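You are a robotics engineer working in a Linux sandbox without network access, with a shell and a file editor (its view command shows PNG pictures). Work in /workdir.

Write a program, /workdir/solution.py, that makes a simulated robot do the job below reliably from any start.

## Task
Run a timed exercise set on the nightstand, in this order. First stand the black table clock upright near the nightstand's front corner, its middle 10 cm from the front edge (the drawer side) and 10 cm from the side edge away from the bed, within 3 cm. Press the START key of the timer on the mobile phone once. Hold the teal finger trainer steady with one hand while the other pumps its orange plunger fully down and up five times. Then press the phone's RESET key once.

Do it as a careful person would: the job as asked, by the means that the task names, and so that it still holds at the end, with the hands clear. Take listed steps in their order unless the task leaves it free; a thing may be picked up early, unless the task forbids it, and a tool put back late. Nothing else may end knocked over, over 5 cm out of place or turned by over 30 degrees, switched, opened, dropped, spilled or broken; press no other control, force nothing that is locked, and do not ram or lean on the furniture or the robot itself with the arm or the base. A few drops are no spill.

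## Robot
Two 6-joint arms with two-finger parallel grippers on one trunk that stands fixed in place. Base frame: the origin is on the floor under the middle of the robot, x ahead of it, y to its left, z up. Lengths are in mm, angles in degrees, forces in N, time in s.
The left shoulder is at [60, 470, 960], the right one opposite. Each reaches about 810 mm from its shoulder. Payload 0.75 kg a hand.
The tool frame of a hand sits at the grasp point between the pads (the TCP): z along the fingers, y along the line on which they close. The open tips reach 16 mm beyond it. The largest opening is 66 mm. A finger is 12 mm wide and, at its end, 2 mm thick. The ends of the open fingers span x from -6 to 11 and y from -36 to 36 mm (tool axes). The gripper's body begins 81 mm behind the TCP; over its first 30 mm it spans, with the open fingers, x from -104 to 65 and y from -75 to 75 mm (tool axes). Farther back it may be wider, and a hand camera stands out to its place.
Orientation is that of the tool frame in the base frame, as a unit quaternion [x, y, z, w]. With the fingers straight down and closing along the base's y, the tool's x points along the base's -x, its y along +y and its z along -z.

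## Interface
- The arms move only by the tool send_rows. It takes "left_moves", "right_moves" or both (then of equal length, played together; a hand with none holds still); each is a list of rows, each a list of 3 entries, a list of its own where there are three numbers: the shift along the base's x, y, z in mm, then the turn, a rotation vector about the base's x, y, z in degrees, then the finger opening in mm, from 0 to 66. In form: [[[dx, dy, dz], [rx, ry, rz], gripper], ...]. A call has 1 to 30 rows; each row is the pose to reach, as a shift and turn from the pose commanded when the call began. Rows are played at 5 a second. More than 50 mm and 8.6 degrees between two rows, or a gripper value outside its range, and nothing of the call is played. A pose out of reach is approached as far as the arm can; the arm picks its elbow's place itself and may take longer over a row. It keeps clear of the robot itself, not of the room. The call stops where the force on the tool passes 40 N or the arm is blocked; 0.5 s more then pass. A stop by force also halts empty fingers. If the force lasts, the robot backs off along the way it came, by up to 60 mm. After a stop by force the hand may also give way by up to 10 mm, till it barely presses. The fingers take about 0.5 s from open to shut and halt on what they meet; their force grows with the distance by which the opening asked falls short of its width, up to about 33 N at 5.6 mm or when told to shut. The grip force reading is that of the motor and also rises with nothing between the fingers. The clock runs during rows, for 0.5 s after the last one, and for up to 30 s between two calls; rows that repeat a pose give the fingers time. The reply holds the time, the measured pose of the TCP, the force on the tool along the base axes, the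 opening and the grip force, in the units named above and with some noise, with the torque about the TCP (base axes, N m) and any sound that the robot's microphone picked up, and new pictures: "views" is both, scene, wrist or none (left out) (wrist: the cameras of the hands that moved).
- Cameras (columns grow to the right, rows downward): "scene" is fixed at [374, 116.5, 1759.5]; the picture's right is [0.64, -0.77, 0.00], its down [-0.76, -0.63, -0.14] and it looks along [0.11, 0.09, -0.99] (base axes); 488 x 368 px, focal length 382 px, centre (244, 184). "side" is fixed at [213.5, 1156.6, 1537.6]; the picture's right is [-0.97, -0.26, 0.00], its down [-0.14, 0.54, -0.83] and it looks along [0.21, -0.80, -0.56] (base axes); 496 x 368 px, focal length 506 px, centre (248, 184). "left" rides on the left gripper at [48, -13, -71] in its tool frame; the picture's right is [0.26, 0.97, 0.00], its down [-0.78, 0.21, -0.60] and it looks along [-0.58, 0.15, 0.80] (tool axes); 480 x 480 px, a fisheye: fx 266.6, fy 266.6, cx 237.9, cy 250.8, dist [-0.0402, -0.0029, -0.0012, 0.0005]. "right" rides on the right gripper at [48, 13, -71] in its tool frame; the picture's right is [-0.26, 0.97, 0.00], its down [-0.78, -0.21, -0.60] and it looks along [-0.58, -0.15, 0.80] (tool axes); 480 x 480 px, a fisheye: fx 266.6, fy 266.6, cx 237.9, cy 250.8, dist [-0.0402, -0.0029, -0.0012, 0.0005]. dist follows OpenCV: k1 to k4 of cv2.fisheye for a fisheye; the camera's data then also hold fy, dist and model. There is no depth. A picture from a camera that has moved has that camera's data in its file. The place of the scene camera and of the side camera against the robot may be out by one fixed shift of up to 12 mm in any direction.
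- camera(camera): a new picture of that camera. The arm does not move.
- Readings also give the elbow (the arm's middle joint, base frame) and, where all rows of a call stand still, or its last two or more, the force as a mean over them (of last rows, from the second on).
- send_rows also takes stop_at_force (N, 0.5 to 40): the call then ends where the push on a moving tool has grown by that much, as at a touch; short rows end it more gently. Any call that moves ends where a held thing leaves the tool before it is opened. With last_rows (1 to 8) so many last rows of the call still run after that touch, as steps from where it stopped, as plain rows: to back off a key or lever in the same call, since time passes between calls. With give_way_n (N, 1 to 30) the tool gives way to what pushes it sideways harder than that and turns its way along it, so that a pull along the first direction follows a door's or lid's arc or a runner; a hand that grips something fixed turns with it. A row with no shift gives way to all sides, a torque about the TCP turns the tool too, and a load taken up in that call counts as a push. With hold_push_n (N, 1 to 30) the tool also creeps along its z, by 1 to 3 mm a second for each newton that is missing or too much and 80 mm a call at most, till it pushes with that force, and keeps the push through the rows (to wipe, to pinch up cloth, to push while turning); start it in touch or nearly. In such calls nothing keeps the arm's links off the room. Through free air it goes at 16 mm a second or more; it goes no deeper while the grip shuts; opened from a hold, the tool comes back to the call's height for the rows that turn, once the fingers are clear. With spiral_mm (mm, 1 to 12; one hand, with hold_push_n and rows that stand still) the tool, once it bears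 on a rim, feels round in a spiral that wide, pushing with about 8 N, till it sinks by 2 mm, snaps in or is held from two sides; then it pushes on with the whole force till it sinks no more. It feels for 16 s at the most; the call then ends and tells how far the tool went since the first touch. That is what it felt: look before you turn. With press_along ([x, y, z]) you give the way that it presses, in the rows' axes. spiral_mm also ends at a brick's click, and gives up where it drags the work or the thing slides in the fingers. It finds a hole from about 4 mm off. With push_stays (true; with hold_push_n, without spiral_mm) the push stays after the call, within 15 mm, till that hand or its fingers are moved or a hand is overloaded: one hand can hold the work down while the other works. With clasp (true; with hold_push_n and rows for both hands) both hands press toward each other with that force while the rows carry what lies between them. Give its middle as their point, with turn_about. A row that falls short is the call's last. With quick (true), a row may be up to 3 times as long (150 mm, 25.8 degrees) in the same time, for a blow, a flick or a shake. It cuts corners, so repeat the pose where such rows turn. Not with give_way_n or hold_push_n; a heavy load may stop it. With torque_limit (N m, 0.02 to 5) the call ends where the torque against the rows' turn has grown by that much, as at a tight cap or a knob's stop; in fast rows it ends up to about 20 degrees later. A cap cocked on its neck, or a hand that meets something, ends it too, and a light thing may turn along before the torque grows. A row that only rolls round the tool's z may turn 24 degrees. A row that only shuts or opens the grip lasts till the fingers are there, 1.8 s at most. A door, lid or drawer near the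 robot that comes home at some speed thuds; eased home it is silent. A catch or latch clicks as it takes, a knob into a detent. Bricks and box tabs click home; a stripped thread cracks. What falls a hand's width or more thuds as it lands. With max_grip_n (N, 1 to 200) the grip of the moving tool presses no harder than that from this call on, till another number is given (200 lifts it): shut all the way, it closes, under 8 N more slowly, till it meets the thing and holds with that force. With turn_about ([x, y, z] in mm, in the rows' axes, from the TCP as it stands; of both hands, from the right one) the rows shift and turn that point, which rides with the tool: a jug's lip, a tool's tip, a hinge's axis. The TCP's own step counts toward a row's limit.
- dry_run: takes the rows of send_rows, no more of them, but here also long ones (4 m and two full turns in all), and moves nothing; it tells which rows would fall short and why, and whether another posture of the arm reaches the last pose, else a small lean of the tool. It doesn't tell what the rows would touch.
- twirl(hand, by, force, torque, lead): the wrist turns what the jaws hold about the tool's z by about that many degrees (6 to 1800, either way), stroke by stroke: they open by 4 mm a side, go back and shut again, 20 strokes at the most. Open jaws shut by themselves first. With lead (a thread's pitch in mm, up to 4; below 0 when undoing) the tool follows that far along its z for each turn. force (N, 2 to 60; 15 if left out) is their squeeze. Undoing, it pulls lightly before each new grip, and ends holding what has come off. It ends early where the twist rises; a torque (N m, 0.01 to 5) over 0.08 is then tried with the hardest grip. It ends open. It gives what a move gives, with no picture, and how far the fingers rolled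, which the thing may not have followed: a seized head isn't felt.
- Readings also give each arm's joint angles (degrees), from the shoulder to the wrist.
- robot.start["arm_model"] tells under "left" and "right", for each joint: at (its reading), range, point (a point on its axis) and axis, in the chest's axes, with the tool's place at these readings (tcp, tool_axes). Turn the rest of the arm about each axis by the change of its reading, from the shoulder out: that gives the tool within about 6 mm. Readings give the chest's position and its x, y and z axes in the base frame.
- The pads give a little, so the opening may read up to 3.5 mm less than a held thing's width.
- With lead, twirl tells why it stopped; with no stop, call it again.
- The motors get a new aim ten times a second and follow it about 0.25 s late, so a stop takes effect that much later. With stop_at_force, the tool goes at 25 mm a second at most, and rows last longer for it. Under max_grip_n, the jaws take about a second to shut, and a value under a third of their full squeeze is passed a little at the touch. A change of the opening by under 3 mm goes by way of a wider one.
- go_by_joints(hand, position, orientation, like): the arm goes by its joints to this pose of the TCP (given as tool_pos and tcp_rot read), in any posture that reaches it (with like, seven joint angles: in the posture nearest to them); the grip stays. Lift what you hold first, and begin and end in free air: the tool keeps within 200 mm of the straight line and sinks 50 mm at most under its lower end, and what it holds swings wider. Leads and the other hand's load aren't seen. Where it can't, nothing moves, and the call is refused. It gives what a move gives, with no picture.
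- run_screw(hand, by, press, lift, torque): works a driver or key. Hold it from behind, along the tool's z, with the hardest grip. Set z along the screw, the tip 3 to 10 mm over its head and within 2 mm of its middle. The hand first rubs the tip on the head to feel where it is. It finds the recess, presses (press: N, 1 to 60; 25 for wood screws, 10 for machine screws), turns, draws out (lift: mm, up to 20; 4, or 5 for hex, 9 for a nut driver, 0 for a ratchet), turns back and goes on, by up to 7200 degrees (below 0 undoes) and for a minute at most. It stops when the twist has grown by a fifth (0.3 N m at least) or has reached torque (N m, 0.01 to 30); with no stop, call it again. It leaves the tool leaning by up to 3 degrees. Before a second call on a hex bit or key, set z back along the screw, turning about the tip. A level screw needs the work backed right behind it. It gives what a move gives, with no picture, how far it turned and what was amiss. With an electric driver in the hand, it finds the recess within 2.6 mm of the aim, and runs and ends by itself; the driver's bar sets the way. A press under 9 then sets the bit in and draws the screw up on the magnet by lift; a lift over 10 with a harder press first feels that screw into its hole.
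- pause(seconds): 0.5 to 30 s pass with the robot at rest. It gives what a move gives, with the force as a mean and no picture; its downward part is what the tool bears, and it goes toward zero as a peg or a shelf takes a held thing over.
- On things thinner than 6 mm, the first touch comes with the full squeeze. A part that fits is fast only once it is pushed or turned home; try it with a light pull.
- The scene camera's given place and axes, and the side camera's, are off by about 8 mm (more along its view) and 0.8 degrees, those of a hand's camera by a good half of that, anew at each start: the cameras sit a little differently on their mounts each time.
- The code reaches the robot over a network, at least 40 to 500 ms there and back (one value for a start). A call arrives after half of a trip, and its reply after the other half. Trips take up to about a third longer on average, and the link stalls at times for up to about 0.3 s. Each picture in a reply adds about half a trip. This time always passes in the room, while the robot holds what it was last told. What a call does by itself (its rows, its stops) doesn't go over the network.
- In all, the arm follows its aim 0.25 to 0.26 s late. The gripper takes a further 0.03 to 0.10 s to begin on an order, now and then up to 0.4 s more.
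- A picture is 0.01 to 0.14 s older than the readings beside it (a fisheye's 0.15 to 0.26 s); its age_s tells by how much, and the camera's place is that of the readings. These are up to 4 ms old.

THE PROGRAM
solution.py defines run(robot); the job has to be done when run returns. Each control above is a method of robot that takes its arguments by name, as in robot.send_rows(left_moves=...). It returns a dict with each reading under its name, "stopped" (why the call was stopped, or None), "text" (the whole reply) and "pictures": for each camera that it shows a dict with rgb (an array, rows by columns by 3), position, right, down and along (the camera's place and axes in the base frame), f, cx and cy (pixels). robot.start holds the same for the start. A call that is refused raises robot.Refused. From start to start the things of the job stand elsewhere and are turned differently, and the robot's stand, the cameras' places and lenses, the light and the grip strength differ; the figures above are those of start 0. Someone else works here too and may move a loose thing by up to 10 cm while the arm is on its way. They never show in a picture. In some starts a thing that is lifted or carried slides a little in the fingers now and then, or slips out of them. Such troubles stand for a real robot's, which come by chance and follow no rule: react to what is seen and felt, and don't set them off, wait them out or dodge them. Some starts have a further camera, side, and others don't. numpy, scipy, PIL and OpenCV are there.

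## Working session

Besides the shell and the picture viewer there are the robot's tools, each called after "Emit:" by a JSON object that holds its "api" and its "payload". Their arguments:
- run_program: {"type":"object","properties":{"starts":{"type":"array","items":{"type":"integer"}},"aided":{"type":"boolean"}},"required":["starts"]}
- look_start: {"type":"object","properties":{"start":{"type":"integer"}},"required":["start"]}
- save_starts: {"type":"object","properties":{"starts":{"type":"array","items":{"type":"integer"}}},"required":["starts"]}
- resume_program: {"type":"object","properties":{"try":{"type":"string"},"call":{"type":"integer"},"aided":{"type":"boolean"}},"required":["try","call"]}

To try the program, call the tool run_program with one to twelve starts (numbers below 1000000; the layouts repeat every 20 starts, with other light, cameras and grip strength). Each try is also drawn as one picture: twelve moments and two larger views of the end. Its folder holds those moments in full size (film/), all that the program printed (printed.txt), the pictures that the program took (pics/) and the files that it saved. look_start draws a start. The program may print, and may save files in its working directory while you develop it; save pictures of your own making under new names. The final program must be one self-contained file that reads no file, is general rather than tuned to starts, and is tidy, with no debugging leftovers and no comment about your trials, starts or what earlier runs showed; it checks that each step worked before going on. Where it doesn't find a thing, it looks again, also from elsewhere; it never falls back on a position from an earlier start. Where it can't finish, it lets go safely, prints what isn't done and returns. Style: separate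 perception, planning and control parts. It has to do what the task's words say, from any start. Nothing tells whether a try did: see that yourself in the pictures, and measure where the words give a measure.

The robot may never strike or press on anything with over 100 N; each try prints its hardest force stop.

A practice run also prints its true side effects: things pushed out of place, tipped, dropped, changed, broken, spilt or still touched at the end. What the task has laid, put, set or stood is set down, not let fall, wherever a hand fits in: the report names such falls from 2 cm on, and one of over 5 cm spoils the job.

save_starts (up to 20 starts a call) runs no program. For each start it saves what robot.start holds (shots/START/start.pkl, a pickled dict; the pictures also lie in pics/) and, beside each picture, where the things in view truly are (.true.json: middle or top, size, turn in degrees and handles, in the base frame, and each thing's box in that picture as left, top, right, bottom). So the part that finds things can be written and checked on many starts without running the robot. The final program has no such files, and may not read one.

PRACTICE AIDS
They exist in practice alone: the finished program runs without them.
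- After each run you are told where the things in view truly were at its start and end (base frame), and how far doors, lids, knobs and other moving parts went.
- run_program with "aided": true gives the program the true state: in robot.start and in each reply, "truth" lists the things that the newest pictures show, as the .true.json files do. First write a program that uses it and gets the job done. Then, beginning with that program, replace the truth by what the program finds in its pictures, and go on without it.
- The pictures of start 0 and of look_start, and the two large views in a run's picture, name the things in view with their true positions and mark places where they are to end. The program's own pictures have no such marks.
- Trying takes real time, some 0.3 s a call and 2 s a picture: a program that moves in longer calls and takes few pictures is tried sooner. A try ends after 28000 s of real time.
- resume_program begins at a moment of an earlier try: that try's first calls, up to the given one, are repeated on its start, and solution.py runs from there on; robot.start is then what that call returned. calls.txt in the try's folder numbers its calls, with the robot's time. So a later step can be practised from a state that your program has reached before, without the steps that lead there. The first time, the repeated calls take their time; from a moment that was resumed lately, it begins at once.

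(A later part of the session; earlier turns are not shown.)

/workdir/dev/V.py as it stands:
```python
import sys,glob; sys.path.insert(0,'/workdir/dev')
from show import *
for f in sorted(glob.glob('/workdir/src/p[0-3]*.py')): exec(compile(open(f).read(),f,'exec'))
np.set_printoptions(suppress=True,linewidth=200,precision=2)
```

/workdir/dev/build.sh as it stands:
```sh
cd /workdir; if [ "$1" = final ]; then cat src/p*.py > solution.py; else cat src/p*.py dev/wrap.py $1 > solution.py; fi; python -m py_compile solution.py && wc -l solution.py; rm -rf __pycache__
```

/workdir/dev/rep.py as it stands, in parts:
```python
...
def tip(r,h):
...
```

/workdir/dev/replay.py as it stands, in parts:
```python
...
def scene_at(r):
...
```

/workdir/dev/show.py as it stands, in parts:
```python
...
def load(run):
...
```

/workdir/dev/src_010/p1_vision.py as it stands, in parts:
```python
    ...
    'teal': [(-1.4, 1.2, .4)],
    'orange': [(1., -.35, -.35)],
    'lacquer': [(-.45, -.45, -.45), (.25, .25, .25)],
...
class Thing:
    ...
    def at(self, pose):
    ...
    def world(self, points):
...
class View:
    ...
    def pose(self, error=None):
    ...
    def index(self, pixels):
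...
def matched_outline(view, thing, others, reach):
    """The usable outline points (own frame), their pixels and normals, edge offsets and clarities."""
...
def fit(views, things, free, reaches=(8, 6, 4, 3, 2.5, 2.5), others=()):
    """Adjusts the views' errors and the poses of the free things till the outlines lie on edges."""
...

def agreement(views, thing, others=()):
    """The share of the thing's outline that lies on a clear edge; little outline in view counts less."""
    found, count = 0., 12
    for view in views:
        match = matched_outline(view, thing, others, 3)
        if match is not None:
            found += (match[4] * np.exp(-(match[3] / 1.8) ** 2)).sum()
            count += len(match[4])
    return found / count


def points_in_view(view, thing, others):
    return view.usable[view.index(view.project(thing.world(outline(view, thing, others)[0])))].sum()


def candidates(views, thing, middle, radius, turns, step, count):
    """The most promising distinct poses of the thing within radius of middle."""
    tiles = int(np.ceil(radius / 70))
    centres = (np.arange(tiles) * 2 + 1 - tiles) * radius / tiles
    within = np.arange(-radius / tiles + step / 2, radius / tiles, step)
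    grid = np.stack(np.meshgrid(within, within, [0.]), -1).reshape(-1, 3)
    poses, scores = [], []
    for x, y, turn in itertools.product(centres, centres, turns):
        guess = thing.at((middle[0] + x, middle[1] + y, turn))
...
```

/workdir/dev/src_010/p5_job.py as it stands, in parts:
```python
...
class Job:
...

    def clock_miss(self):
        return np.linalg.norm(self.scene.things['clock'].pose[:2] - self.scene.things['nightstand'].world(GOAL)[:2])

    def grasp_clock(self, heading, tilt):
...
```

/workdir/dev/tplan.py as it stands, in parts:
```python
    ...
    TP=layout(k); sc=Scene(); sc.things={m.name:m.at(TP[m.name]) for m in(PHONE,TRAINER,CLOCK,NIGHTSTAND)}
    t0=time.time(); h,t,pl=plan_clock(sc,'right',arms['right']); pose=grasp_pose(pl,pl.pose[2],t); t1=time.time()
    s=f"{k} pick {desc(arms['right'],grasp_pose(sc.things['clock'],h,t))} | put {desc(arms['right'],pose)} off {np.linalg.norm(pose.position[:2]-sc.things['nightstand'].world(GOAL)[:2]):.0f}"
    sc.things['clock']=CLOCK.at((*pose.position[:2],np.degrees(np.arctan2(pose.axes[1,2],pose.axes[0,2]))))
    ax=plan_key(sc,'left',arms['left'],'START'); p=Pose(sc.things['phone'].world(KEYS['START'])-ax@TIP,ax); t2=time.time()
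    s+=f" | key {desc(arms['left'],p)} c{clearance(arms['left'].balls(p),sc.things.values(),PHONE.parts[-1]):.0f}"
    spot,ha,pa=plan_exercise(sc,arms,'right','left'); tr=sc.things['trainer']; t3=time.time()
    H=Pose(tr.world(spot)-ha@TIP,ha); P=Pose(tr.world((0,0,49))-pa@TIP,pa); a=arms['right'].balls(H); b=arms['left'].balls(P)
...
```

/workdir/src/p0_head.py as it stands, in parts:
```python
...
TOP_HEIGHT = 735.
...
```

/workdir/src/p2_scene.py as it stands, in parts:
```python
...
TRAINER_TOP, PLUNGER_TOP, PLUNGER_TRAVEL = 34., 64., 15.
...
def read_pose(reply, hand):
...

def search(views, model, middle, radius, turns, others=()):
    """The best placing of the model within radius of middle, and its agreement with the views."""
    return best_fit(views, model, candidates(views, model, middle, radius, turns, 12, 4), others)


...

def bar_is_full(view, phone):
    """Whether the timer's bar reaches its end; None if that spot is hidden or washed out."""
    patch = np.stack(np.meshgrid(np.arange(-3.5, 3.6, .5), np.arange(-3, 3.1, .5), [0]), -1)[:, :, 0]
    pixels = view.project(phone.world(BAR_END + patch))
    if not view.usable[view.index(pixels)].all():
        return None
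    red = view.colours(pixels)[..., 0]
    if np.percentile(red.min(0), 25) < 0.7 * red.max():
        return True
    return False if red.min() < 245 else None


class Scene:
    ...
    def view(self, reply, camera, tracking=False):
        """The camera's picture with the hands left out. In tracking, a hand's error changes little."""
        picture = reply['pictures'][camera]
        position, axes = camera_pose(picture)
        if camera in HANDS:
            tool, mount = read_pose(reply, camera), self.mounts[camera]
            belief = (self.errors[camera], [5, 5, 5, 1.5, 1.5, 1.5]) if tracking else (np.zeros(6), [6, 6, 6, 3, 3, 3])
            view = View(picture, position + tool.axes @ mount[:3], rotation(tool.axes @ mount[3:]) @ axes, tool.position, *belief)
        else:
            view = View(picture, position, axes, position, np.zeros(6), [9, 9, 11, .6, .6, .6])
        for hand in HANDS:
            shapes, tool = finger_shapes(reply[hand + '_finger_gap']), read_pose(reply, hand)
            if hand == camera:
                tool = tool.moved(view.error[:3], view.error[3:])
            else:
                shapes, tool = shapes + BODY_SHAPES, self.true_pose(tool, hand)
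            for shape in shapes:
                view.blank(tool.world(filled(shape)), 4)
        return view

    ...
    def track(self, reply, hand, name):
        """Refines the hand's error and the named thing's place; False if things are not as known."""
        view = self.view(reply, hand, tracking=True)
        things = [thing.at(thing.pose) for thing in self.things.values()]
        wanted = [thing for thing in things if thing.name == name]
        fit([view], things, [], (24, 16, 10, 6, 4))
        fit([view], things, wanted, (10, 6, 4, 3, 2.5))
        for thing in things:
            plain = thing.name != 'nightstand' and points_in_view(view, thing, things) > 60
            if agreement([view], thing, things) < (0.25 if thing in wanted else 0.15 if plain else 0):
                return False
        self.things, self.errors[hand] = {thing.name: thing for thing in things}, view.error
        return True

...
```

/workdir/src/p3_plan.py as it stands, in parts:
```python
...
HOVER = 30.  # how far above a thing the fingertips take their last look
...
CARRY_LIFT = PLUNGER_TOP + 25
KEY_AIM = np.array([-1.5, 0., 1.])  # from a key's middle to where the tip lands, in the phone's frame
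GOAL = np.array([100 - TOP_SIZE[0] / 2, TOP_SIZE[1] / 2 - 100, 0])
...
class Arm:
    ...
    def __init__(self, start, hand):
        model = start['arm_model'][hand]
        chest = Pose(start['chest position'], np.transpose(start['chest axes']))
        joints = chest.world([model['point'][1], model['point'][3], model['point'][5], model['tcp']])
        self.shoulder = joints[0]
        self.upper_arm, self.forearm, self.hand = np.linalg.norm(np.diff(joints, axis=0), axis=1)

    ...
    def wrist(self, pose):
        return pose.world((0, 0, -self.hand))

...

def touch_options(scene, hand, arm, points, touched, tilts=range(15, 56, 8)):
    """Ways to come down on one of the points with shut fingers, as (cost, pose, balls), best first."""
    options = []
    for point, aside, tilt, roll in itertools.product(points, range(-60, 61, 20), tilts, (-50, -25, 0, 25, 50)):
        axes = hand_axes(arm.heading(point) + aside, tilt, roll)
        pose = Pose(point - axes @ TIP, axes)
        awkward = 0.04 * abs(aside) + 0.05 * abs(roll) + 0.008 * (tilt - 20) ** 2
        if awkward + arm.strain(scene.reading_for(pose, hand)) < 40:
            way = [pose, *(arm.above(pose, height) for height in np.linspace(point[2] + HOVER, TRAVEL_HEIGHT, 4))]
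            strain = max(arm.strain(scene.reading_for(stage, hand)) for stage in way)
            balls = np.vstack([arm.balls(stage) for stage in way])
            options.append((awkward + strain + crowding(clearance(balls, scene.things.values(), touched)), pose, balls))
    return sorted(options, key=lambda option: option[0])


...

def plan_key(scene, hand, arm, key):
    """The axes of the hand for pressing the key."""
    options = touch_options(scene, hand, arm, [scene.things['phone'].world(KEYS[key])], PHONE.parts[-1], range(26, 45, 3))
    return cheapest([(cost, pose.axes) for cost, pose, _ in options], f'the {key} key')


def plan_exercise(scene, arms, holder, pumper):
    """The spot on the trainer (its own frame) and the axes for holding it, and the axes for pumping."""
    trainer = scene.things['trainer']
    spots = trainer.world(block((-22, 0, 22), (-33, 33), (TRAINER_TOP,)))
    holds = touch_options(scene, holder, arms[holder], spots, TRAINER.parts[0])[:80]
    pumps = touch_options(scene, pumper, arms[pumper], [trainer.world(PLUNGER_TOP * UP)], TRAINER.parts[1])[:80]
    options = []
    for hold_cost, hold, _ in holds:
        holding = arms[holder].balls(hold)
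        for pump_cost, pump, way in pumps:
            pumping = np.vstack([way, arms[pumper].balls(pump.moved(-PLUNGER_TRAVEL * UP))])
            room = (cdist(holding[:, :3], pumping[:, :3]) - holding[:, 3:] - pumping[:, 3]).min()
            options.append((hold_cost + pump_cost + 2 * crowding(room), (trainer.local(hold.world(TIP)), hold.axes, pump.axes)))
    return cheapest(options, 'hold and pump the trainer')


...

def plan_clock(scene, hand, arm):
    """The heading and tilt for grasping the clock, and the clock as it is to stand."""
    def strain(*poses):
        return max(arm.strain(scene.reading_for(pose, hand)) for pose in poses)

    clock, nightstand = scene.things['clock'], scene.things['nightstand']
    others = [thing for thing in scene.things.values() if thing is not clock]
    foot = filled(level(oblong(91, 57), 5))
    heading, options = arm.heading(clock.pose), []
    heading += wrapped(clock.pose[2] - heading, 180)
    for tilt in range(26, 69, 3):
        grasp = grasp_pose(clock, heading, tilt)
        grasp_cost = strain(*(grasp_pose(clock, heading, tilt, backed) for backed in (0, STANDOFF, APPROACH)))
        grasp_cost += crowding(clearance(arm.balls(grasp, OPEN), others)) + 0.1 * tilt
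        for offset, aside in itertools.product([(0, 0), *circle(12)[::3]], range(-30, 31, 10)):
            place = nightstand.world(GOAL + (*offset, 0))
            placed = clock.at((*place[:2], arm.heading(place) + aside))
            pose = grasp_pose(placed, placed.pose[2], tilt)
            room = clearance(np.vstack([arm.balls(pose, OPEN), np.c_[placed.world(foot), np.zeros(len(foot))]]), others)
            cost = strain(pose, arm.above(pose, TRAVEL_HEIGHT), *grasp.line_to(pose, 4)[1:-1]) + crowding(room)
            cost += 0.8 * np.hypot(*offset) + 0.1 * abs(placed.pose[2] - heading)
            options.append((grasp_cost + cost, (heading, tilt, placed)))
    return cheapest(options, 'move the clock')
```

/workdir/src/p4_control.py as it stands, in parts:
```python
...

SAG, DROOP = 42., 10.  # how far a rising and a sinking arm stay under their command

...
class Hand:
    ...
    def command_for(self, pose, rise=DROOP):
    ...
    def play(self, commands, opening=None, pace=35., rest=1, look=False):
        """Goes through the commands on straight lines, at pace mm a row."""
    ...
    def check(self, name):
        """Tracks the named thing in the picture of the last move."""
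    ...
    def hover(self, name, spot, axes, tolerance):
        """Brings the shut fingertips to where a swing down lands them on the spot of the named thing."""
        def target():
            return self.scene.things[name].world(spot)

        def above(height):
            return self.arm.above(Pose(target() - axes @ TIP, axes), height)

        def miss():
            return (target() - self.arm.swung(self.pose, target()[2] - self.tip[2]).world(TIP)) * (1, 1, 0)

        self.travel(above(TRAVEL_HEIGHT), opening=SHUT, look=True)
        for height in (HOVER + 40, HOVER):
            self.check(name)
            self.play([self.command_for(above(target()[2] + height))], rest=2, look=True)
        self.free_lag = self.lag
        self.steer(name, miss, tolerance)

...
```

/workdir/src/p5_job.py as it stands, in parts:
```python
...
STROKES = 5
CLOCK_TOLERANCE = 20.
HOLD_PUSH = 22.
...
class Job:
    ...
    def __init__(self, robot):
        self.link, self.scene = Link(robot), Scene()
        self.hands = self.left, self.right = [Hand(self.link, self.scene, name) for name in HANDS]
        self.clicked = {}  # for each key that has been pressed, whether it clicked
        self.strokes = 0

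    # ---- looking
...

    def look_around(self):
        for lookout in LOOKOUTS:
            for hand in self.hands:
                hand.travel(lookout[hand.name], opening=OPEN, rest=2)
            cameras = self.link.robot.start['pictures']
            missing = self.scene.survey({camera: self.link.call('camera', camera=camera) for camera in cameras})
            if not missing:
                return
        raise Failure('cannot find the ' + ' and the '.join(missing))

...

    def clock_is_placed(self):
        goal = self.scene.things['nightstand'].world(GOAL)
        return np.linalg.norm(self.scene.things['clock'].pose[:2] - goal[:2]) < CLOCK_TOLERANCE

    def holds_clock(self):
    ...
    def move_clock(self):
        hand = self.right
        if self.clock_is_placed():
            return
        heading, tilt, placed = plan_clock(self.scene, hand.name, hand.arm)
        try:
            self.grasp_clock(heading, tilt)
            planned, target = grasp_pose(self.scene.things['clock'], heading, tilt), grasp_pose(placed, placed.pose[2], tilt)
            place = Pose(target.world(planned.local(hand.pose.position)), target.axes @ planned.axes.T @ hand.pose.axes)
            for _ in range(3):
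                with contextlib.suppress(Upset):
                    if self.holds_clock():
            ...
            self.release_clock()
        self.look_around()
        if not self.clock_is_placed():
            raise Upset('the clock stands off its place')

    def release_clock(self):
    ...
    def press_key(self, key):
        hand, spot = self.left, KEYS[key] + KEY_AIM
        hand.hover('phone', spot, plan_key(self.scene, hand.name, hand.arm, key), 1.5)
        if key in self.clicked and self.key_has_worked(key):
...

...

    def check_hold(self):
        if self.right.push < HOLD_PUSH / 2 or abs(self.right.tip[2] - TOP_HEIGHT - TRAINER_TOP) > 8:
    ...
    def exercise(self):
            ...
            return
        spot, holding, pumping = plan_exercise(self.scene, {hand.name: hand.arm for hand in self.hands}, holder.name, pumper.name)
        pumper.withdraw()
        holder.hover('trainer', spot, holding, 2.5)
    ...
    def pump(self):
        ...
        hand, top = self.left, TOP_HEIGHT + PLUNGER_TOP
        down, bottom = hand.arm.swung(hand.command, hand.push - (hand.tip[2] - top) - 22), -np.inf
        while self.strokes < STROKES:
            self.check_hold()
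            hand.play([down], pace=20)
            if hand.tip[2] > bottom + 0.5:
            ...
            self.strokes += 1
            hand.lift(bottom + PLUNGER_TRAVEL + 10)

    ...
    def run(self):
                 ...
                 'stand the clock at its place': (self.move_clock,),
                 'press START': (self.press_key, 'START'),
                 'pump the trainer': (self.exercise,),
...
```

View /workdir/dev/a.png

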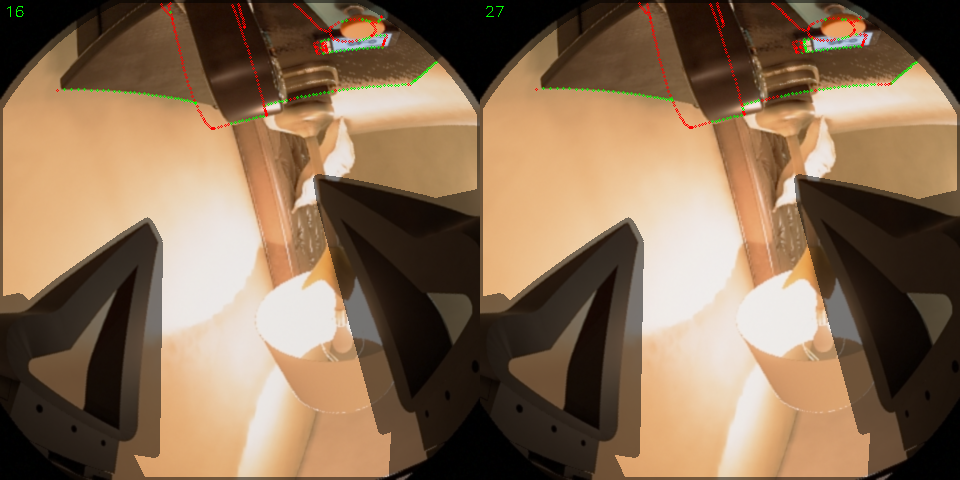

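```bash
cd /workdir && python - <<'E'
p=open('src/p1_vision.py').read()
old=p[p.index("def agreement("):p.index("def points_in_view")]
p=p.replace(old,'''def agreement(views, thing, others=()):
    """The share of the thing's outline that lies on a clear edge; little outline in view counts less."""
    found, count = 0., 12
    for view in views:
        slack = max(1.8, 1.3 * view.focal / max(80, np.linalg.norm(view.pose()[0] - thing.world((0, 0, 30)))))
        match = matched_outline(view, thing, others, round(slack + 1))
        if match is not None:
            found += (match[4] * np.exp(-(match[3] / slack) ** 2)).sum()
            count += len(match[4])
    return found / count


''')
p=p.replace('''def candidates(''','''def align(view, things):
    """Fits the view to the things as they stand, from several turns unless the first is good."""
    weights = [min(points_in_view(view, thing, things), 80) + 1 for thing in things]
    results = []
    for turn in np.vstack([np.zeros(3), 4 * np.eye(3), -4 * np.eye(3)]):
        view.error = view.expected + np.r_[0, 0, 0, turn]
        fit([view], things, [], (24, 16, 10, 6, 4))
        results.append((np.average([agreement([view], thing, things) for thing in things], weights=weights), view.error))
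        if results[-1][0] > 0.5:
            break
    view.error = max(results, key=lambda result: result[0])[1]


def candidates(''')
open('src/p1_vision.py','w').write(p)
p=open('src/p2_scene.py').read()
p=p.replace("        fit([view], things, [], (24, 16, 10, 6, 4))\n        fit([view], things, wanted","        align(view, things)\n        fit([view], things, wanted")
p=p.replace("[5, 5, 5, 1.5, 1.5, 1.5]","[5, 5, 5, 2, 2, 2]")
open('src/p2_scene.py','w').write(p)
E
cat > dev/ttrack.py <<'E'
from replay import *
import re,time
rng=np.random.default_rng(0)
def cases(runs):
    for a in runs:
        for d in sorted(glob.glob(f'runs/{a}*')):
            L=load(d[5:]+'/')
            for i,(t,r) in enumerate(L):
                if r.get('hand') in r.get('pictures',{}) and re.search('hover|grasp_clock/(travel|steer)|press_key/lift',t+('/steer' if t.endswith('grasp_clock') and r['right_finger_gap']>60 else '')):
                    yield d[5:],i,t,r,('clock' if 'clock' in t else 'phone' if 'key' in t else 'trainer')
def run1(r,name,shift=None):
    sc=scene_at(r); h=r['hand']
    if shift is not None: sc.things[name].pose+=shift
    v=sc.view(r,h,True); th=list(sc.things.values()); w=sc.things[name]; p0=w.pose.copy()
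    align(v,th); fit([v],th,[w],(10,6,4,3,2.5))
    oth=[agreement([v],t,th) for t in th if t is not w and t.name!='nightstand' and points_in_view(v,t,th)>60]
    return agreement([v],w,th),min(oth+[1]),w.pose.copy(),v.error,points_in_view(v,w,th)
if __name__=='__main__':
    out=[]
    for run,i,t,r,name in cases(sys.argv[1:]):
        t0=time.time(); a,o,p,e,n=run1(r,name); dt=time.time()-t0
        ang=rng.uniform(0,7); d=rng.uniform(20,80); s=np.array([d*np.cos(ang),d*np.sin(ang),rng.uniform(-10,10)])
        a2,o2,p2,e2,n2=run1(r,name,s)
        out.append(dict(run=run,i=i,t=t,name=name,h=r['hand'],a=a,o=o,n=n,e=e,e0=r['errors'][r['hand']],dp=p-r['things'][name],dt=dt,a2=a2,o2=o2,s=s,dp2=p2-p,de2=e2-e))
    pickle.dump(out,open('dev/tt.pkl','wb'))
E
cat > dev/ttshow.py <<'E'
import pickle,numpy as np
np.set_printoptions(suppress=True,precision=1,linewidth=200)
O=pickle.load(open('dev/tt.pkl','rb'))
for name in('clock','trainer','phone'):
    S=[o for o in O if o['name']==name]
    print(name,len(S),'a',np.percentile([100*o['a'] for o in S],[0,5,25,50,100]),'others',np.percentile([100*o['o'] for o in S],[0,5,25]),'dt',np.percentile([o['dt'] for o in S],[50,90,100]))
    for o in sorted(S,key=lambda o:o['a'])[:4]: print('   low',o['run'],o['i'],o['h'][0],'%.2f %.2f'%(o['a'],o['o']),o['n'],o['dp'],o['e']-o['e0'])
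    N=[o for o in S if np.linalg.norm(o['dp2'][:2])>4]
    print('  neg',len(N))
    for o in sorted(N,key=lambda o:-o['a2'])[:5]: print('   neg',o['run'],o['i'],o['h'][0],'%.2f %.2f (true %.2f)'%(o['a2'],o['o2'],o['a']),o['s'],o['dp2'],o['de2'])
E
time python dev/ttrack.py 025 026; python dev/ttshow.py
```

```text
clock 21 a [71.2 71.5 73.1 75.2 81.1] others [44.  49.9 56.6] dt [0.1 0.3 0.3]
   low 026_start6 60 r 0.71 1.00 123 [0.3 1.5 1.4] [  8.  -11.6   0.4  -2.8  -1.4  -4.1]
   low 026_start6 49 r 0.72 1.00 123 [-0.1  1.2  1.5] [  7.9 -11.7   0.2  -2.9  -1.5  -4.1]
   low 026_start6 27 r 0.72 1.00 121 [0.2 1.4 1.4] [  8.4 -11.5   0.2  -2.9  -1.5  -4.1]
   low 026_start6 38 r 0.72 1.00 123 [-0.   1.4  1.5] [  8.1 -11.9   0.6  -2.9  -1.5  -4.1]
  neg 20
   neg 026_start2 16 r 0.48 1.00 (true 0.81) [-69.5  27.2   1.2] [-53.1  28.8  -1.1] [ 0.3  0.1 -0.2  0.   0.   0. ]
   neg 026_start2 17 r 0.45 0.46 (true 0.75) [-19.5 -24.9   0.5] [-17.7 -13.1   1.2] [-0.4 -2.5  2.  -0.1  0.2  0.2]
   neg 026_start5 16 r 0.45 0.73 (true 0.77) [-71.6 -18.3  -8.3] [-50.4 -19.3  -7.8] [ 3.4  3.2 -4.9  0.  -0.8  0.6]
   neg 026_start2 18 r 0.42 0.47 (true 0.74) [-22.  -12.6   9.6] [-19.3 -11.4   4.2] [-0.3 -1.7  1.5 -0.1  0.2  0.1]
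   neg 026_start6 27 r 0.41 1.00 (true 0.72) [16.2 75.  -6.7] [-4.2 62.5  6.5] [ 0.8  1.4 -0.8 -0.  -0.2  0.1]
trainer 46 a [ 4.8 41.  52.8 58.6 75.5] others [48.  53.5 72.5] dt [0.1 0.1 0.4]
   low 025_start0 74 r 0.05 0.76 248 [ 1.5  8.4 -5.9] [-0.1 -1.7  0.1 -0.3  0.1  0.2]
   low 026_start5 56 r 0.40 0.81 147 [0.5 0.6 0.1] [-0.9  0.7  3.  -0.1 -0.   0.1]
   low 025_start0 98 r 0.41 1.00 271 [0.9 0.4 0.1] [ 0.5  0.3  1.3 -0.2 -0.1  0.5]
   low 025_start0 122 r 0.41 0.52 273 [ 0.6  0.1 -0.1] [-0.5 -0.7  1.3 -0.3  0.1  0.4]
  neg 46
   neg 026_start2 55 r 0.38 0.78 (true 0.55) [21.1 11.9  7.4] [11.9  8.4  0. ] [-0.1 -1.2  0.4  0.2  0.1 -0. ]
   neg 026_start3 69 r 0.36 0.82 (true 0.59) [-16.9 -19.3  -2.2] [-13.4  -8.    0.5] [-0.  -0.2  0.2 -0.   0.1  0. ]
   neg 025_start0 121 r 0.26 0.64 (true 0.58) [-21.1 -34.3  -2.2] [-21.9 -27.   -0.3] [-0.  -0.2 -0.1  0.   0.  -0. ]
   neg 026_start3 66 r 0.22 0.76 (true 0.67) [43.2 25.6  5.1] [34.4 19.8 -0.8] [ 0.1  0.2 -0.2 -0.  -0.   0. ]
   neg 025_start0 122 r 0.21 0.38 (true 0.41) [33.6 -1.7  2.5] [42.2 16.  -0.1] [-0.7 -2.4  0.7 -0.   0.3 -0.2]
phone 64 a [75.7 76.7 87.3 88.7 90.5] others [ 50.3  61.2 100. ] dt [0.1 0.1 0.1]
   low 026_start19 38 l 0.76 0.73 81 [ 0.7  0.2 -0.2] [ 0.6 -6.5  5.9 -0.  -2.6 -0.9]
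   low 026_start5 82 l 0.76 1.00 103 [-2.9  2.9  0.3] [ 0.3  1.3 -0.2 -0.1 -0.  -0.2]
   low 026_start19 83 l 0.76 0.74 85 [-2.2 -1.   0.5] [ 5.1 -0.3 -0.4  0.7  0.7  1.4]
   low 026_start5 38 l 0.77 1.00 97 [ 1.2 -0.4 -0.3] [ 2.   1.3  1.4 -0.   0.2  0.1]
  neg 64
   neg 026_start2 50 l 0.51 1.00 (true 0.90) [  9.1 -23.6  -2.1] [ 10.6 -12.6   0.3] [-0.5 -0.7  0.1 -0.  -0.   0.3]
   neg 026_start5 82 l 0.46 1.00 (true 0.76) [-5.4 23.8 -9.6] [-11.4  11.6   0. ] [-0.   0.2  0.1 -0.   0.   0. ]
   neg 026_start3 98 l 0.46 1.00 (true 0.90) [ 24.6 -39.3   1.8] [ 13.8 -20.6   1.1] [-1.6 -2.9  0.7 -1.4 -0.2  0.6]
   neg 026_start5 41 l 0.44 1.00 (true 0.88) [-15.  -14.3   4.3] [-1.6 -5.6  0.9] [ 1.9 -0.2  1.9  0.2  0.6  0. ]
   neg 025_start0 39 l 0.42 0.50 (true 0.89) [21.1 -6.1  4.6] [25.  -3.6 -2.1] [-2.8  6.8  8.9  1.7 -0.6 -1.2]
real	0m50.306s
user	0m49.555s
sys	0m0.409s
```

```bash
cd /workdir && python dev/log.py 026_start2 '' 46 82 | cut -c1-95; cat > dev/t.py <<'E'
from U import *
O=pickle.load(open('dev/tt.pkl','rb')); X=[];Y=[]
Ls={}
for o in O:
    if o['t'].endswith('travel'):
        L=Ls.setdefault(o['run'],None) or load(o['run']+'/'); Ls={o['run']:L}
        z=read_pose(L[o['i']][1],o['h']).axes[:,2]; d=o['e']-o['e0']
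        X.append(np.cross(np.radians(d[3:]),z)); Y.append(d[:3])
X=np.ravel(X);Y=np.ravel(Y); k=X@Y/(X@X); print(len(X)//3,k,Y.std(),(Y-k*X).std(),np.degrees(X.std()))
print(np.std([o['e'] for o in O],0))
E
python dev/t.py; python dev/replay.py 026_start5 55 56 57 58 2>&1 | cut -c1-150
```

```text
46 88.0 creep/wait l 564.1 140.0 746.7 |-3 1 -6 |F-1 1 4 g0  sta=0.1   
47 89.9 creep/wait l 564.2 140.1 746.5 |-3 1 -6 |F-1 0 4 g0  sta=0.4   
48 91.8 creep/wait l 564.1 140.2 746.2 |-3 1 -7 |F-1 -0 4 g0 click sta=0.7   
49 97.5 creep/wait l 564.2 140.1 745.8 |-3 1 -7 |F-1 1 3 g0  sta=1.0   
50 99.0 lift/swing l 574.6 134.3 785.5 |-7 5 -33 |F7 -5 -8 g0    P
51 102.9 exercis/withdra l 531.3 162.1 930.8 |1 -1 -24 |F15 -10 -2 g0    
52 105.0 hover/travelJ r 305.6 -9.7 953.6 |2 -2 -2 |F0 1 6 g66    
53 106.5 hover/travel r 303.5 -8.6 952.4 |-0 -1 -3 |F-0 -1 4 g0    P
54 108.8 exercis/hover r 369.2 41.8 841.8 |-3 -4 -7 |F-7 -13 4 g0    P
55 110.5 exercis/hover r 404.5 68.9 799.8 |-3 -5 -9 |F-8 -11 6 g0    P
56 112.0 hover/steer r 407.3 73.9 799.5 |-3 -4 -9 |F-7 -12 6 g0    P
57 114.3 bear/swing r 406.4 69.2 769.3 |2 4 13 |F-4 -9 14 g0    
58 115.9 hover/travelJ l 456.9 103.2 946.2 |-1 3 -8 |F-17 12 -3 g0    
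59 117.0 hover/travel l 456.6 102.6 946.6 |-1 3 -8 |F-15 10 -4 g0    P
60 118.9 exercis/hover l 451.3 85.1 870.4 |-3 5 -8 |F-15 12 0 g0    P
61 120.7 exercis/hover l 448.7 67.2 830.2 |-3 5 -9 |F-15 12 2 g0    P
62 122.4 exercis/pump l 444.9 71.4 791.0 |2 1 5 |F-12 10 10 g0  plu=8.1   
63 123.5 sink/swing l 445.1 71.2 788.9 |3 -0 9 |F-4 5 14 g0  plu=10.1   
64 124.6 sink/swing l 445.2 71.5 785.0 |5 -1 11 |F-10 10 14 g0  plu=14.0   
65 125.7 sink/swing l 445.3 71.2 784.1 |7 -3 16 |F-7 7 16 g0  plu=15.0   
66 126.8 sink/swing l 445.3 71.2 784.0 |8 -4 22 |F-11 12 20 g0  plu=15.0   
67 128.3 lift/swing l 449.1 67.7 819.5 |-5 6 -31 |F14 -10 -6 g0    
68 130.2 exercis/pump l 445.1 70.8 784.0 |8 -4 20 |F-13 11 20 g0  plu=15.0   
69 131.8 lift/swing l 450.0 67.0 820.2 |-4 6 -30 |F9 -6 -6 g0    
70 133.7 exercis/pump l 445.3 70.1 783.9 |8 -4 20 |F0 1 20 g0  plu=15.0   
71 135.2 lift/swing l 450.1 66.2 820.8 |-4 5 -30 |F5 -4 -9 g0    
72 137.1 exercis/pump l 444.8 70.7 784.0 |7 -4 20 |F-6 7 19 g0  plu=15.0   
73 138.6 lift/swing l 450.2 66.4 821.6 |-4 5 -29 |F15 -11 -5 g0    
74 140.7 exercis/pump l 445.2 70.7 784.1 |8 -4 20 |F-8 8 18 g0  plu=15.0   
75 142.2 lift/swing l 449.0 67.7 818.8 |-5 6 -32 |F-0 0 -8 g0    
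76 143.8 exercis/withdra l 457.8 93.3 928.5 |-0 -1 -26 |F15 -12 -2 g0    
77 146.3 travel/withdra r 308.7 -2.4 935.7 |2 2 -20 |F5 12 -5 g0    
78 148.3 exercis/travelJ r 334.5 -85.4 1040.9 |0 2 -22 |F0 2 -8 g0    
79 149.5 exercis/travel r 334.4 -85.4 1042.1 |0 2 -21 |F2 5 -5 g0    
80 151.4 hover/travelJ l 527.5 192.0 930.0 |-1 -2 -25 |F18 -11 -0 g0    
81 152.5 hover/travel l 527.6 192.2 930.0 |-1 -1 -25 |F18 -10 0 g0    P
82 154.8 press_k/hover l 569.4 167.7 817.7 |-7 2 -9 |F-16 8 4 g0    P
37 126.80759204419687 4.889779046672158 3.7080885190936703 1.4451408705657027
[5.56 6.88 4.4  3.25 2.29 3.82]
55 exercise/hover/travel [-0.   1.2 -1.4  0.  -0.7  1.3] pho 0.67/61 tra 0.49/92 nig 0.67/69 clo 0.83/103
56 exercise/hover [-2.5 -0.2 -0.4  0.3 -0.8  1. ] pho 0.63/39 tra 0.40/149 nig 0.37/22 clo 0.81/101
57 exercise/hover [-1.8  1.2 -1.   0.1 -0.7  1.4] pho 0.00/0 tra 0.54/192 nig 0.31/10 clo 0.81/103
Traceback (most recent call last):
  File "/workdir/dev/replay.py", line 11, in <module>
    tag,r=L[i]; im,s=overlay(r,r['hand']); print(i,tag,s); ims.append(im); lab.append(i)
                     ~~~~~~~^^^^^^^^^^^^^
  File "/workdir/dev/replay.py", line 6, in overlay
    sc=scene_at(r); v=sc.view(r,h,True); th=list(sc.things.values()); fit([v],th,[],(24,16,10,6,4,3))
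                      ~~~~~~~^^^^^^^^^^
  File "/workdir/src/p2_scene.py", line 169, in view
    picture = reply['pictures'][camera]
              ~~~~~~~~~~~~~~~~~^^^^^^^^
KeyError: 'right'
```

```bash
cd /workdir && ls runs | tail -8 && sed -n '/^class Scene/,$p' src/p2_scene.py && python dev/replay.py 026_start5 55 56 57 >/dev/null
```

```text
024_start0
025_start0
026_start1
026_start19
026_start2
026_start3
026_start5
026_start6
class Scene:
    """Where the things are, and how far each hand truly lies from its readings."""

    def __init__(self):
        self.things = {}
        self.mounts = {hand: np.zeros(6) for hand in HANDS}
        self.errors = {hand: np.zeros(6) for hand in HANDS}

    def true_pose(self, reading, hand):
        return reading.moved(self.errors[hand][:3], self.errors[hand][3:])

    def reading_for(self, pose, hand):
        return pose.moved(-self.errors[hand][:3], -self.errors[hand][3:])

    def view(self, reply, camera, tracking=False):
        """The camera's picture with the hands left out. In tracking, a hand's error changes little."""
        picture = reply['pictures'][camera]
        position, axes = camera_pose(picture)
        if camera in HANDS:
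            tool, mount = read_pose(reply, camera), self.mounts[camera]
            belief = (self.errors[camera], [5, 5, 5, 2, 2, 2]) if tracking else (np.zeros(6), [6, 6, 6, 3, 3, 3])
            view = View(picture, position + tool.axes @ mount[:3], rotation(tool.axes @ mount[3:]) @ axes, tool.position, *belief)
        else:
            view = View(picture, position, axes, position, np.zeros(6), [9, 9, 11, .6, .6, .6])
        for hand in HANDS:
            shapes, tool = finger_shapes(reply[hand + '_finger_gap']), read_pose(reply, hand)
            if hand == camera:
                tool = tool.moved(view.error[:3], view.error[3:])
            else:
                shapes, tool = shapes + BODY_SHAPES, self.true_pose(tool, hand)
            for shape in shapes:
                view.blank(tool.world(filled(shape)), 4)
        return view

    def survey(self, replies):
        """Finds all things afresh in the cameras' replies. Returns the names of those not seen."""
        views = {camera: self.view(reply, camera) for camera, reply in replies.items()}
        things = find_all(list(views.values()))
        self.things = {thing.name: thing for thing in things if share_seen(views.values(), thing, things) > SEEN}
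        for hand in HANDS:
            self.errors[hand] = views[hand].error
        return [thing.name for thing in things if thing.name not in self.things]

    def track(self, reply, hand, name):
        """Refines the hand's error and the named thing's place; False if things are not as known."""
        view = self.view(reply, hand, tracking=True)
        things = [thing.at(thing.pose) for thing in self.things.values()]
        wanted = [thing for thing in things if thing.name == name]
        align(view, things)
        fit([view], things, wanted, (10, 6, 4, 3, 2.5))
        for thing in things:
            plain = thing.name != 'nightstand' and points_in_view(view, thing, things) > 60
            if agreement([view], thing, things) < (0.25 if thing in wanted else 0.15 if plain else 0):
                return False
        self.things, self.errors[hand] = {thing.name: thing for thing in things}, view.error
        return True

    def timer_is_full(self, reply, hand):
        """Reads the timer's bar in a picture in which the phone has been tracked."""
        return bar_is_full(self.view(reply, hand, tracking=True), self.things['phone'])
```

View /workdir/dev/a.png

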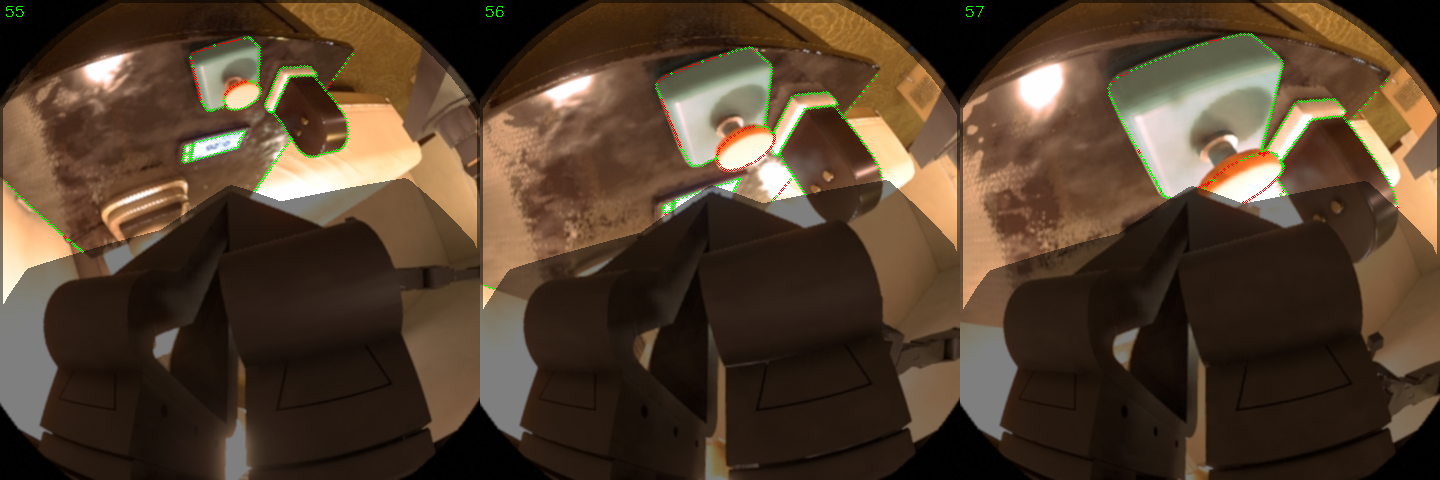

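```bash
cd /workdir
python - <<'E'
p=open('src/p1_vision.py').read()
p=p.replace("'orange': [(1., -.35, -.35)],","'orange': [(1., -.35, -.35), (.15, .1, .05)],")
open('src/p1_vision.py','w').write(p)
p=open('src/p2_scene.py').read()
old=p[p.index("    def track(self"):p.index("    def timer_is_full")]
p=p.replace(old,'''    def track(self, reply, hand, name):
        """Refines the hand's error and the named thing's place; False if things are not as known."""
        view = self.view(reply, hand, tracking=True)
        things = {thing.name: thing.at(thing.pose) for thing in self.things.values()}
        wanted, others = things[name], [thing for thing in things.values() if thing.name != name]
        align(view, [wanted, *others])
        fit([view], [wanted, *others], [wanted], (10, 6, 4, 3, 2.5))
        error = view.error
        if any(is_missing(view, thing, things.values()) for thing in others) or has_moved(view, wanted, others):
            return False
        self.things, self.errors[hand] = things, error
        return True

''')
p=p.replace('''def bar_is_full(''','''def is_missing(view, thing, things):
    """Whether a loose thing should be in plain view and is not."""
    plain = thing.name != 'nightstand' and points_in_view(view, thing, things) > 60
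    return plain and agreement([view], thing, things) < 0.2


def has_moved(view, thing, others):
    """Whether the thing fits the view badly, or clearly better somewhere else."""
    score = agreement([view], thing, others)
    if not 0.25 < score < 0.6:
        return score <= 0.25
    rival, rival_score = search([view], thing, thing.pose, 110, thing.pose[2] + np.array([-12, 0, 12]), others)
    return rival_score > score + 0.08 and np.linalg.norm(rival.pose[:2] - thing.pose[:2]) > 5


def bar_is_full(''')
open('src/p2_scene.py','w').write(p)

p=open('src/p4_control.py').read()
p=p.replace("""        for height in (HOVER + 40, HOVER):
            self.check(name)
            self.play([self.command_for(above(target()[2] + height))], rest=2, look=True)
""","""        for height in sorted({TOP_HEIGHT + PLUNGER_TOP, target()[2]}, reverse=True):
            self.check(name)
            self.play([self.command_for(above(height + HOVER))], rest=2, look=True)
""")
p=p.replace("SAG, DROOP = 42., 10.","SAG, DROOP = 38., 10.")
open('src/p4_control.py','w').write(p)

p=open('src/p5_job.py').read()
p=p.replace("        self.strokes = 0\n","        self.exercise_plan = None\n        self.strokes = 0\n")
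p=p.replace("    def look_around(self):\n","    def look_around(self):\n        self.exercise_plan = None\n")
p=p.replace("""    def check_hold(self):""","""    def prepare_exercise(self):
        if self.exercise_plan is None:
            self.exercise_plan = plan_exercise(self.scene, self.right, self.left)

    def check_hold(self):""")
p=p.replace("""        spot, holding, pumping = plan_exercise(self.scene, {hand.name: hand.arm for hand in self.hands}, holder.name, pumper.name)
""","""        self.prepare_exercise()
        spot, holding, pumping = self.exercise_plan
""")
p=p.replace("self.scene, self.right, self.left)","self.scene, self.right.arm, self.left.arm)")
p=p.replace("plan_key(self.scene, hand.name, hand.arm, key)","plan_key(self.scene, hand.arm, key)").replace("plan_clock(self.scene, hand.name, hand.arm)","plan_clock(self.scene, hand.arm)")
p=p.replace("(hand.tip[2] - top) - 22)","(hand.tip[2] - top) - 28)").replace("hand.play([down], pace=20)","hand.play([down], pace=25)").replace("bottom + PLUNGER_TRAVEL + 10)","bottom + PLUNGER_TRAVEL + 9)")
p=p.replace("""                 'press START'""","""                 'plan the exercise': (self.prepare_exercise,),
                 'press START'""")
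p=p.replace("""    def clock_is_placed(self):
        goal = self.scene.things['nightstand'].world(GOAL)
        return np.linalg.norm(self.scene.things['clock'].pose[:2] - goal[:2]) < CLOCK_TOLERANCE
""","""    def clock_miss(self):
        return np.linalg.norm(self.scene.things['clock'].pose[:2] - self.scene.things['nightstand'].world(GOAL)[:2])
""").replace("if self.clock_is_placed():","if self.clock_miss() < CLOCK_TOLERANCE:").replace("if not self.clock_is_placed():","if self.clock_miss() > CLOCK_TOLERANCE:")
p=p.replace("""        self.look_around()
        self.move_clock()
""","""        self.look_around()
        if self.clock_miss() > 30:
            self.move_clock()
""").replace("CLOCK_TOLERANCE = 20.","CLOCK_TOLERANCE = 22.")
open('src/p5_job.py','w').write(p)

p=open('src/p3_plan.py').read()
p=p.replace("        self.shoulder = joints[0]\n","        self.name, self.shoulder = hand, joints[0]\n").replace("self.hand = np","self.hand_length = np").replace("-self.hand))","-self.hand_length))")
p=p.replace("def touch_options(scene, hand, arm,","def touch_options(scene, arm,").replace("def plan_key(scene, hand, arm,","def plan_key(scene, arm,").replace("def plan_clock(scene, hand, arm)","def plan_clock(scene, arm)")
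p=p.replace("touch_options(scene, hand, arm,","touch_options(scene, arm,").replace("(pose, hand)","(pose, arm.name)").replace("(stage, hand)","(stage, arm.name)")
p=p.replace("def plan_exercise(scene, arms, holder, pumper)","def plan_exercise(scene, holder, pumper)").replace("holder, arms[holder],","holder,").replace("pumper, arms[pumper],","pumper,").replace("arms[holder]","holder").replace("arms[pumper]","pumper")
p=p.replace("KEY_AIM = np.array([-1.5,","KEY_AIM = np.array([-2.,")
open('src/p3_plan.py','w').write(p)

p=open('dev/tplan.py').read()
p=p.replace("sc,'right',arms['right']","sc,arms['right']").replace("sc,'left',arms['left']","sc,arms['left']").replace("sc,arms,'right','left'","sc,arms['right'],arms['left']")
open('dev/tplan.py','w').write(p)
p=open('dev/ttrack.py').read()
p=p.replace("    return agreement([v],w,th),min(oth+[1]),w.pose.copy(),v.error,points_in_view(v,w,th)","    res=[agreement([v],w,th),min(oth+[1]),w.pose.copy(),v.error,points_in_view(v,w,th)]\n    if has_moved(v,w,[t for t in th if t is not w]): res[0]-=1\n    return res")
open('dev/ttrack.py','w').write(p)
E
sh dev/build.sh; python dev/ttrack.py 025 026; python dev/ttshow.py | cut -c1-130
```

```text
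1224 solution.py
clock 21 a [71.2 71.5 73.1 75.2 81.1] others [44.  49.9 56.6] dt [0.1 0.3 0.3]
   low 026_start6 60 r 0.71 1.00 123 [0.3 1.5 1.4] [  8.  -11.6   0.4  -2.8  -1.4  -4.1]
   low 026_start6 49 r 0.72 1.00 123 [-0.1  1.2  1.5] [  7.9 -11.7   0.2  -2.9  -1.5  -4.1]
   low 026_start6 27 r 0.72 1.00 121 [0.2 1.4 1.4] [  8.4 -11.5   0.2  -2.9  -1.5  -4.1]
   low 026_start6 38 r 0.72 1.00 123 [-0.   1.3  1.5] [  8.  -11.9   0.6  -2.9  -1.5  -4.1]
  neg 19
   neg 026_start2 16 r -0.53 1.00 (true 0.81) [-69.5  27.2   1.2] [-52.1  29.5  -1.7] [ 0.2 -0.2  0.   0.   0.1 -0. ]
   neg 026_start5 16 r -0.55 0.73 (true 0.77) [-71.6 -18.3  -8.3] [-50.  -19.3  -7.8] [ 3.4  3.  -4.8  0.  -0.8  0.6]
   neg 026_start2 18 r -0.58 0.47 (true 0.74) [-22.  -12.6   9.6] [-19.3 -11.4   4.2] [-0.3 -1.7  1.5 -0.1  0.2  0.1]
   neg 026_start6 16 r -0.59 1.00 (true 0.73) [-40.1 -21.8  -9.2] [-32.6 -21.5   1.2] [ 0.1  0.5 -0.4 -0.  -0.1  0. ]
   neg 026_start6 27 r -0.59 1.00 (true 0.72) [16.2 75.  -6.7] [-3.4 63.3  6.3] [ 0.7  1.2 -0.7 -0.  -0.2  0.1]
trainer 46 a [-92.5  41.2  53.5  58.6  75.5] others [48.  53.5 72.5] dt [0.4 0.5 0.7]
   low 025_start0 74 r -0.92 0.76 267 [-3.7  3.2 -5.5] [ 0.5 -0.9  0.5 -0.4 -0.   0.4]
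   low 025_start0 98 r 0.41 1.00 271 [0.9 0.4 0.1] [ 0.5  0.3  1.3 -0.2 -0.1  0.5]
   low 025_start0 122 r 0.41 0.52 273 [ 0.6  0.1 -0.1] [-0.5 -0.7  1.3 -0.3  0.1  0.4]
   low 025_start0 110 r 0.42 0.48 271 [0.2 0.3 0.4] [-0.4  0.6  1.2 -0.2 -0.   0.5]
  neg 46
   neg 026_start2 55 r -0.61 0.78 (true 0.55) [21.1 11.9  7.4] [11.5  7.9 -0. ] [-0.1 -1.4  0.4  0.2  0.1 -0.1]
   neg 026_start3 69 r -0.64 0.82 (true 0.59) [-16.9 -19.3  -2.2] [-13.5  -8.1   0.5] [-0.1 -0.3  0.2  0.   0.   0. ]
   neg 025_start0 121 r -0.74 0.64 (true 0.58) [-21.1 -34.3  -2.2] [-21.9 -27.   -0.2] [-0.  -0.2 -0.1  0.   0.  -0. ]
   neg 025_start0 122 r -0.78 0.38 (true 0.41) [33.6 -1.7  2.5] [42.2 15.9 -0.5] [-0.7 -2.4  0.7 -0.   0.3 -0.2]
   neg 026_start3 66 r -0.78 0.76 (true 0.67) [43.2 25.6  5.1] [34.4 19.8 -0.8] [ 0.1  0.2 -0.2 -0.  -0.   0. ]
phone 64 a [75.7 76.7 87.3 88.7 90.5] others [ 50.4  61.2 100. ] dt [0.1 0.1 0.1]
   low 026_start19 38 l 0.76 0.73 81 [ 0.7  0.2 -0.2] [ 0.6 -6.5  5.9 -0.  -2.6 -0.9]
   low 026_start5 82 l 0.76 1.00 103 [-2.9  2.9  0.3] [ 0.3  1.3 -0.2 -0.1 -0.  -0.2]
   low 026_start19 83 l 0.76 0.74 85 [-2.2 -1.   0.5] [ 5.1 -0.3 -0.4  0.7  0.7  1.4]
   low 026_start5 38 l 0.77 1.00 97 [ 1.2 -0.4 -0.3] [ 2.   1.3  1.4 -0.   0.2  0.1]
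  neg 64
   neg 026_start2 50 l 0.51 1.00 (true 0.90) [  9.1 -23.6  -2.1] [ 10.6 -12.6   0.3] [-0.5 -0.7  0.1 -0.  -0.   0.3]
   neg 026_start5 82 l -0.54 1.00 (true 0.76) [-5.4 23.8 -9.6] [-11.4  11.6   0. ] [-0.   0.2  0.1 -0.   0.   0. ]
   neg 026_start3 98 l -0.54 1.00 (true 0.90) [ 24.6 -39.3   1.8] [ 13.8 -20.6   1.1] [-1.6 -2.9  0.7 -1.4 -0.2  0.6]
   neg 026_start5 41 l -0.56 1.00 (true 0.88) [-15.  -14.3   4.3] [-1.6 -5.6  0.9] [ 1.9 -0.2  1.9  0.2  0.6  0. ]
   neg 025_start0 39 l -0.58 0.50 (true 0.89) [21.1 -6.1  4.6] [25.  -3.6 -2.1] [-2.8  6.8  8.9  1.7 -0.6 -1.2]
```

```bash
cd /workdir && python - <<'E'
p=open('src/p2_scene.py').read()
p=p.replace("def search(views, model, middle, radius, turns, others=()):","def search(views, model, middle, radius, turns, others=(), step=12):").replace("radius, turns, 12, 4), others)","radius, turns, step, 4), others)")
p=p.replace("np.array([-12, 0, 12]), others)","np.array([-12, 0, 12]), others, step=7)")
open('src/p2_scene.py','w').write(p)
E
sh dev/build.sh; python dev/ttrack.py 026_start2 026_start5; python dev/ttshow.py | grep -v 'low\|neg.* -0\.[0-9][0-9] [01]'
```

```text
1224 solution.py
clock 6 a [73.1 73.3 74.4 75.3 80.7] others [49.9 50.1 52.2] dt [0.1 0.1 0.1]
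  neg 5
trainer 13 a [42.3 48.5 55.6 61.9 72.7] others [59.  62.6 70.1] dt [0.1 0.5 0.5]
  neg 13
phone 24 a [75.8 76.8 86.3 87.8 89.6] others [ 50.4  75.7 100. ] dt [0.1 0.1 0.1]
  neg 24
   neg 026_start5 40 l 0.64 1.00 (true 0.88) [26.1  6.4  4.6] [29.7 10.9 -1.8] [-0.4  1.4 16.   3.7 -1.   0.3]
```

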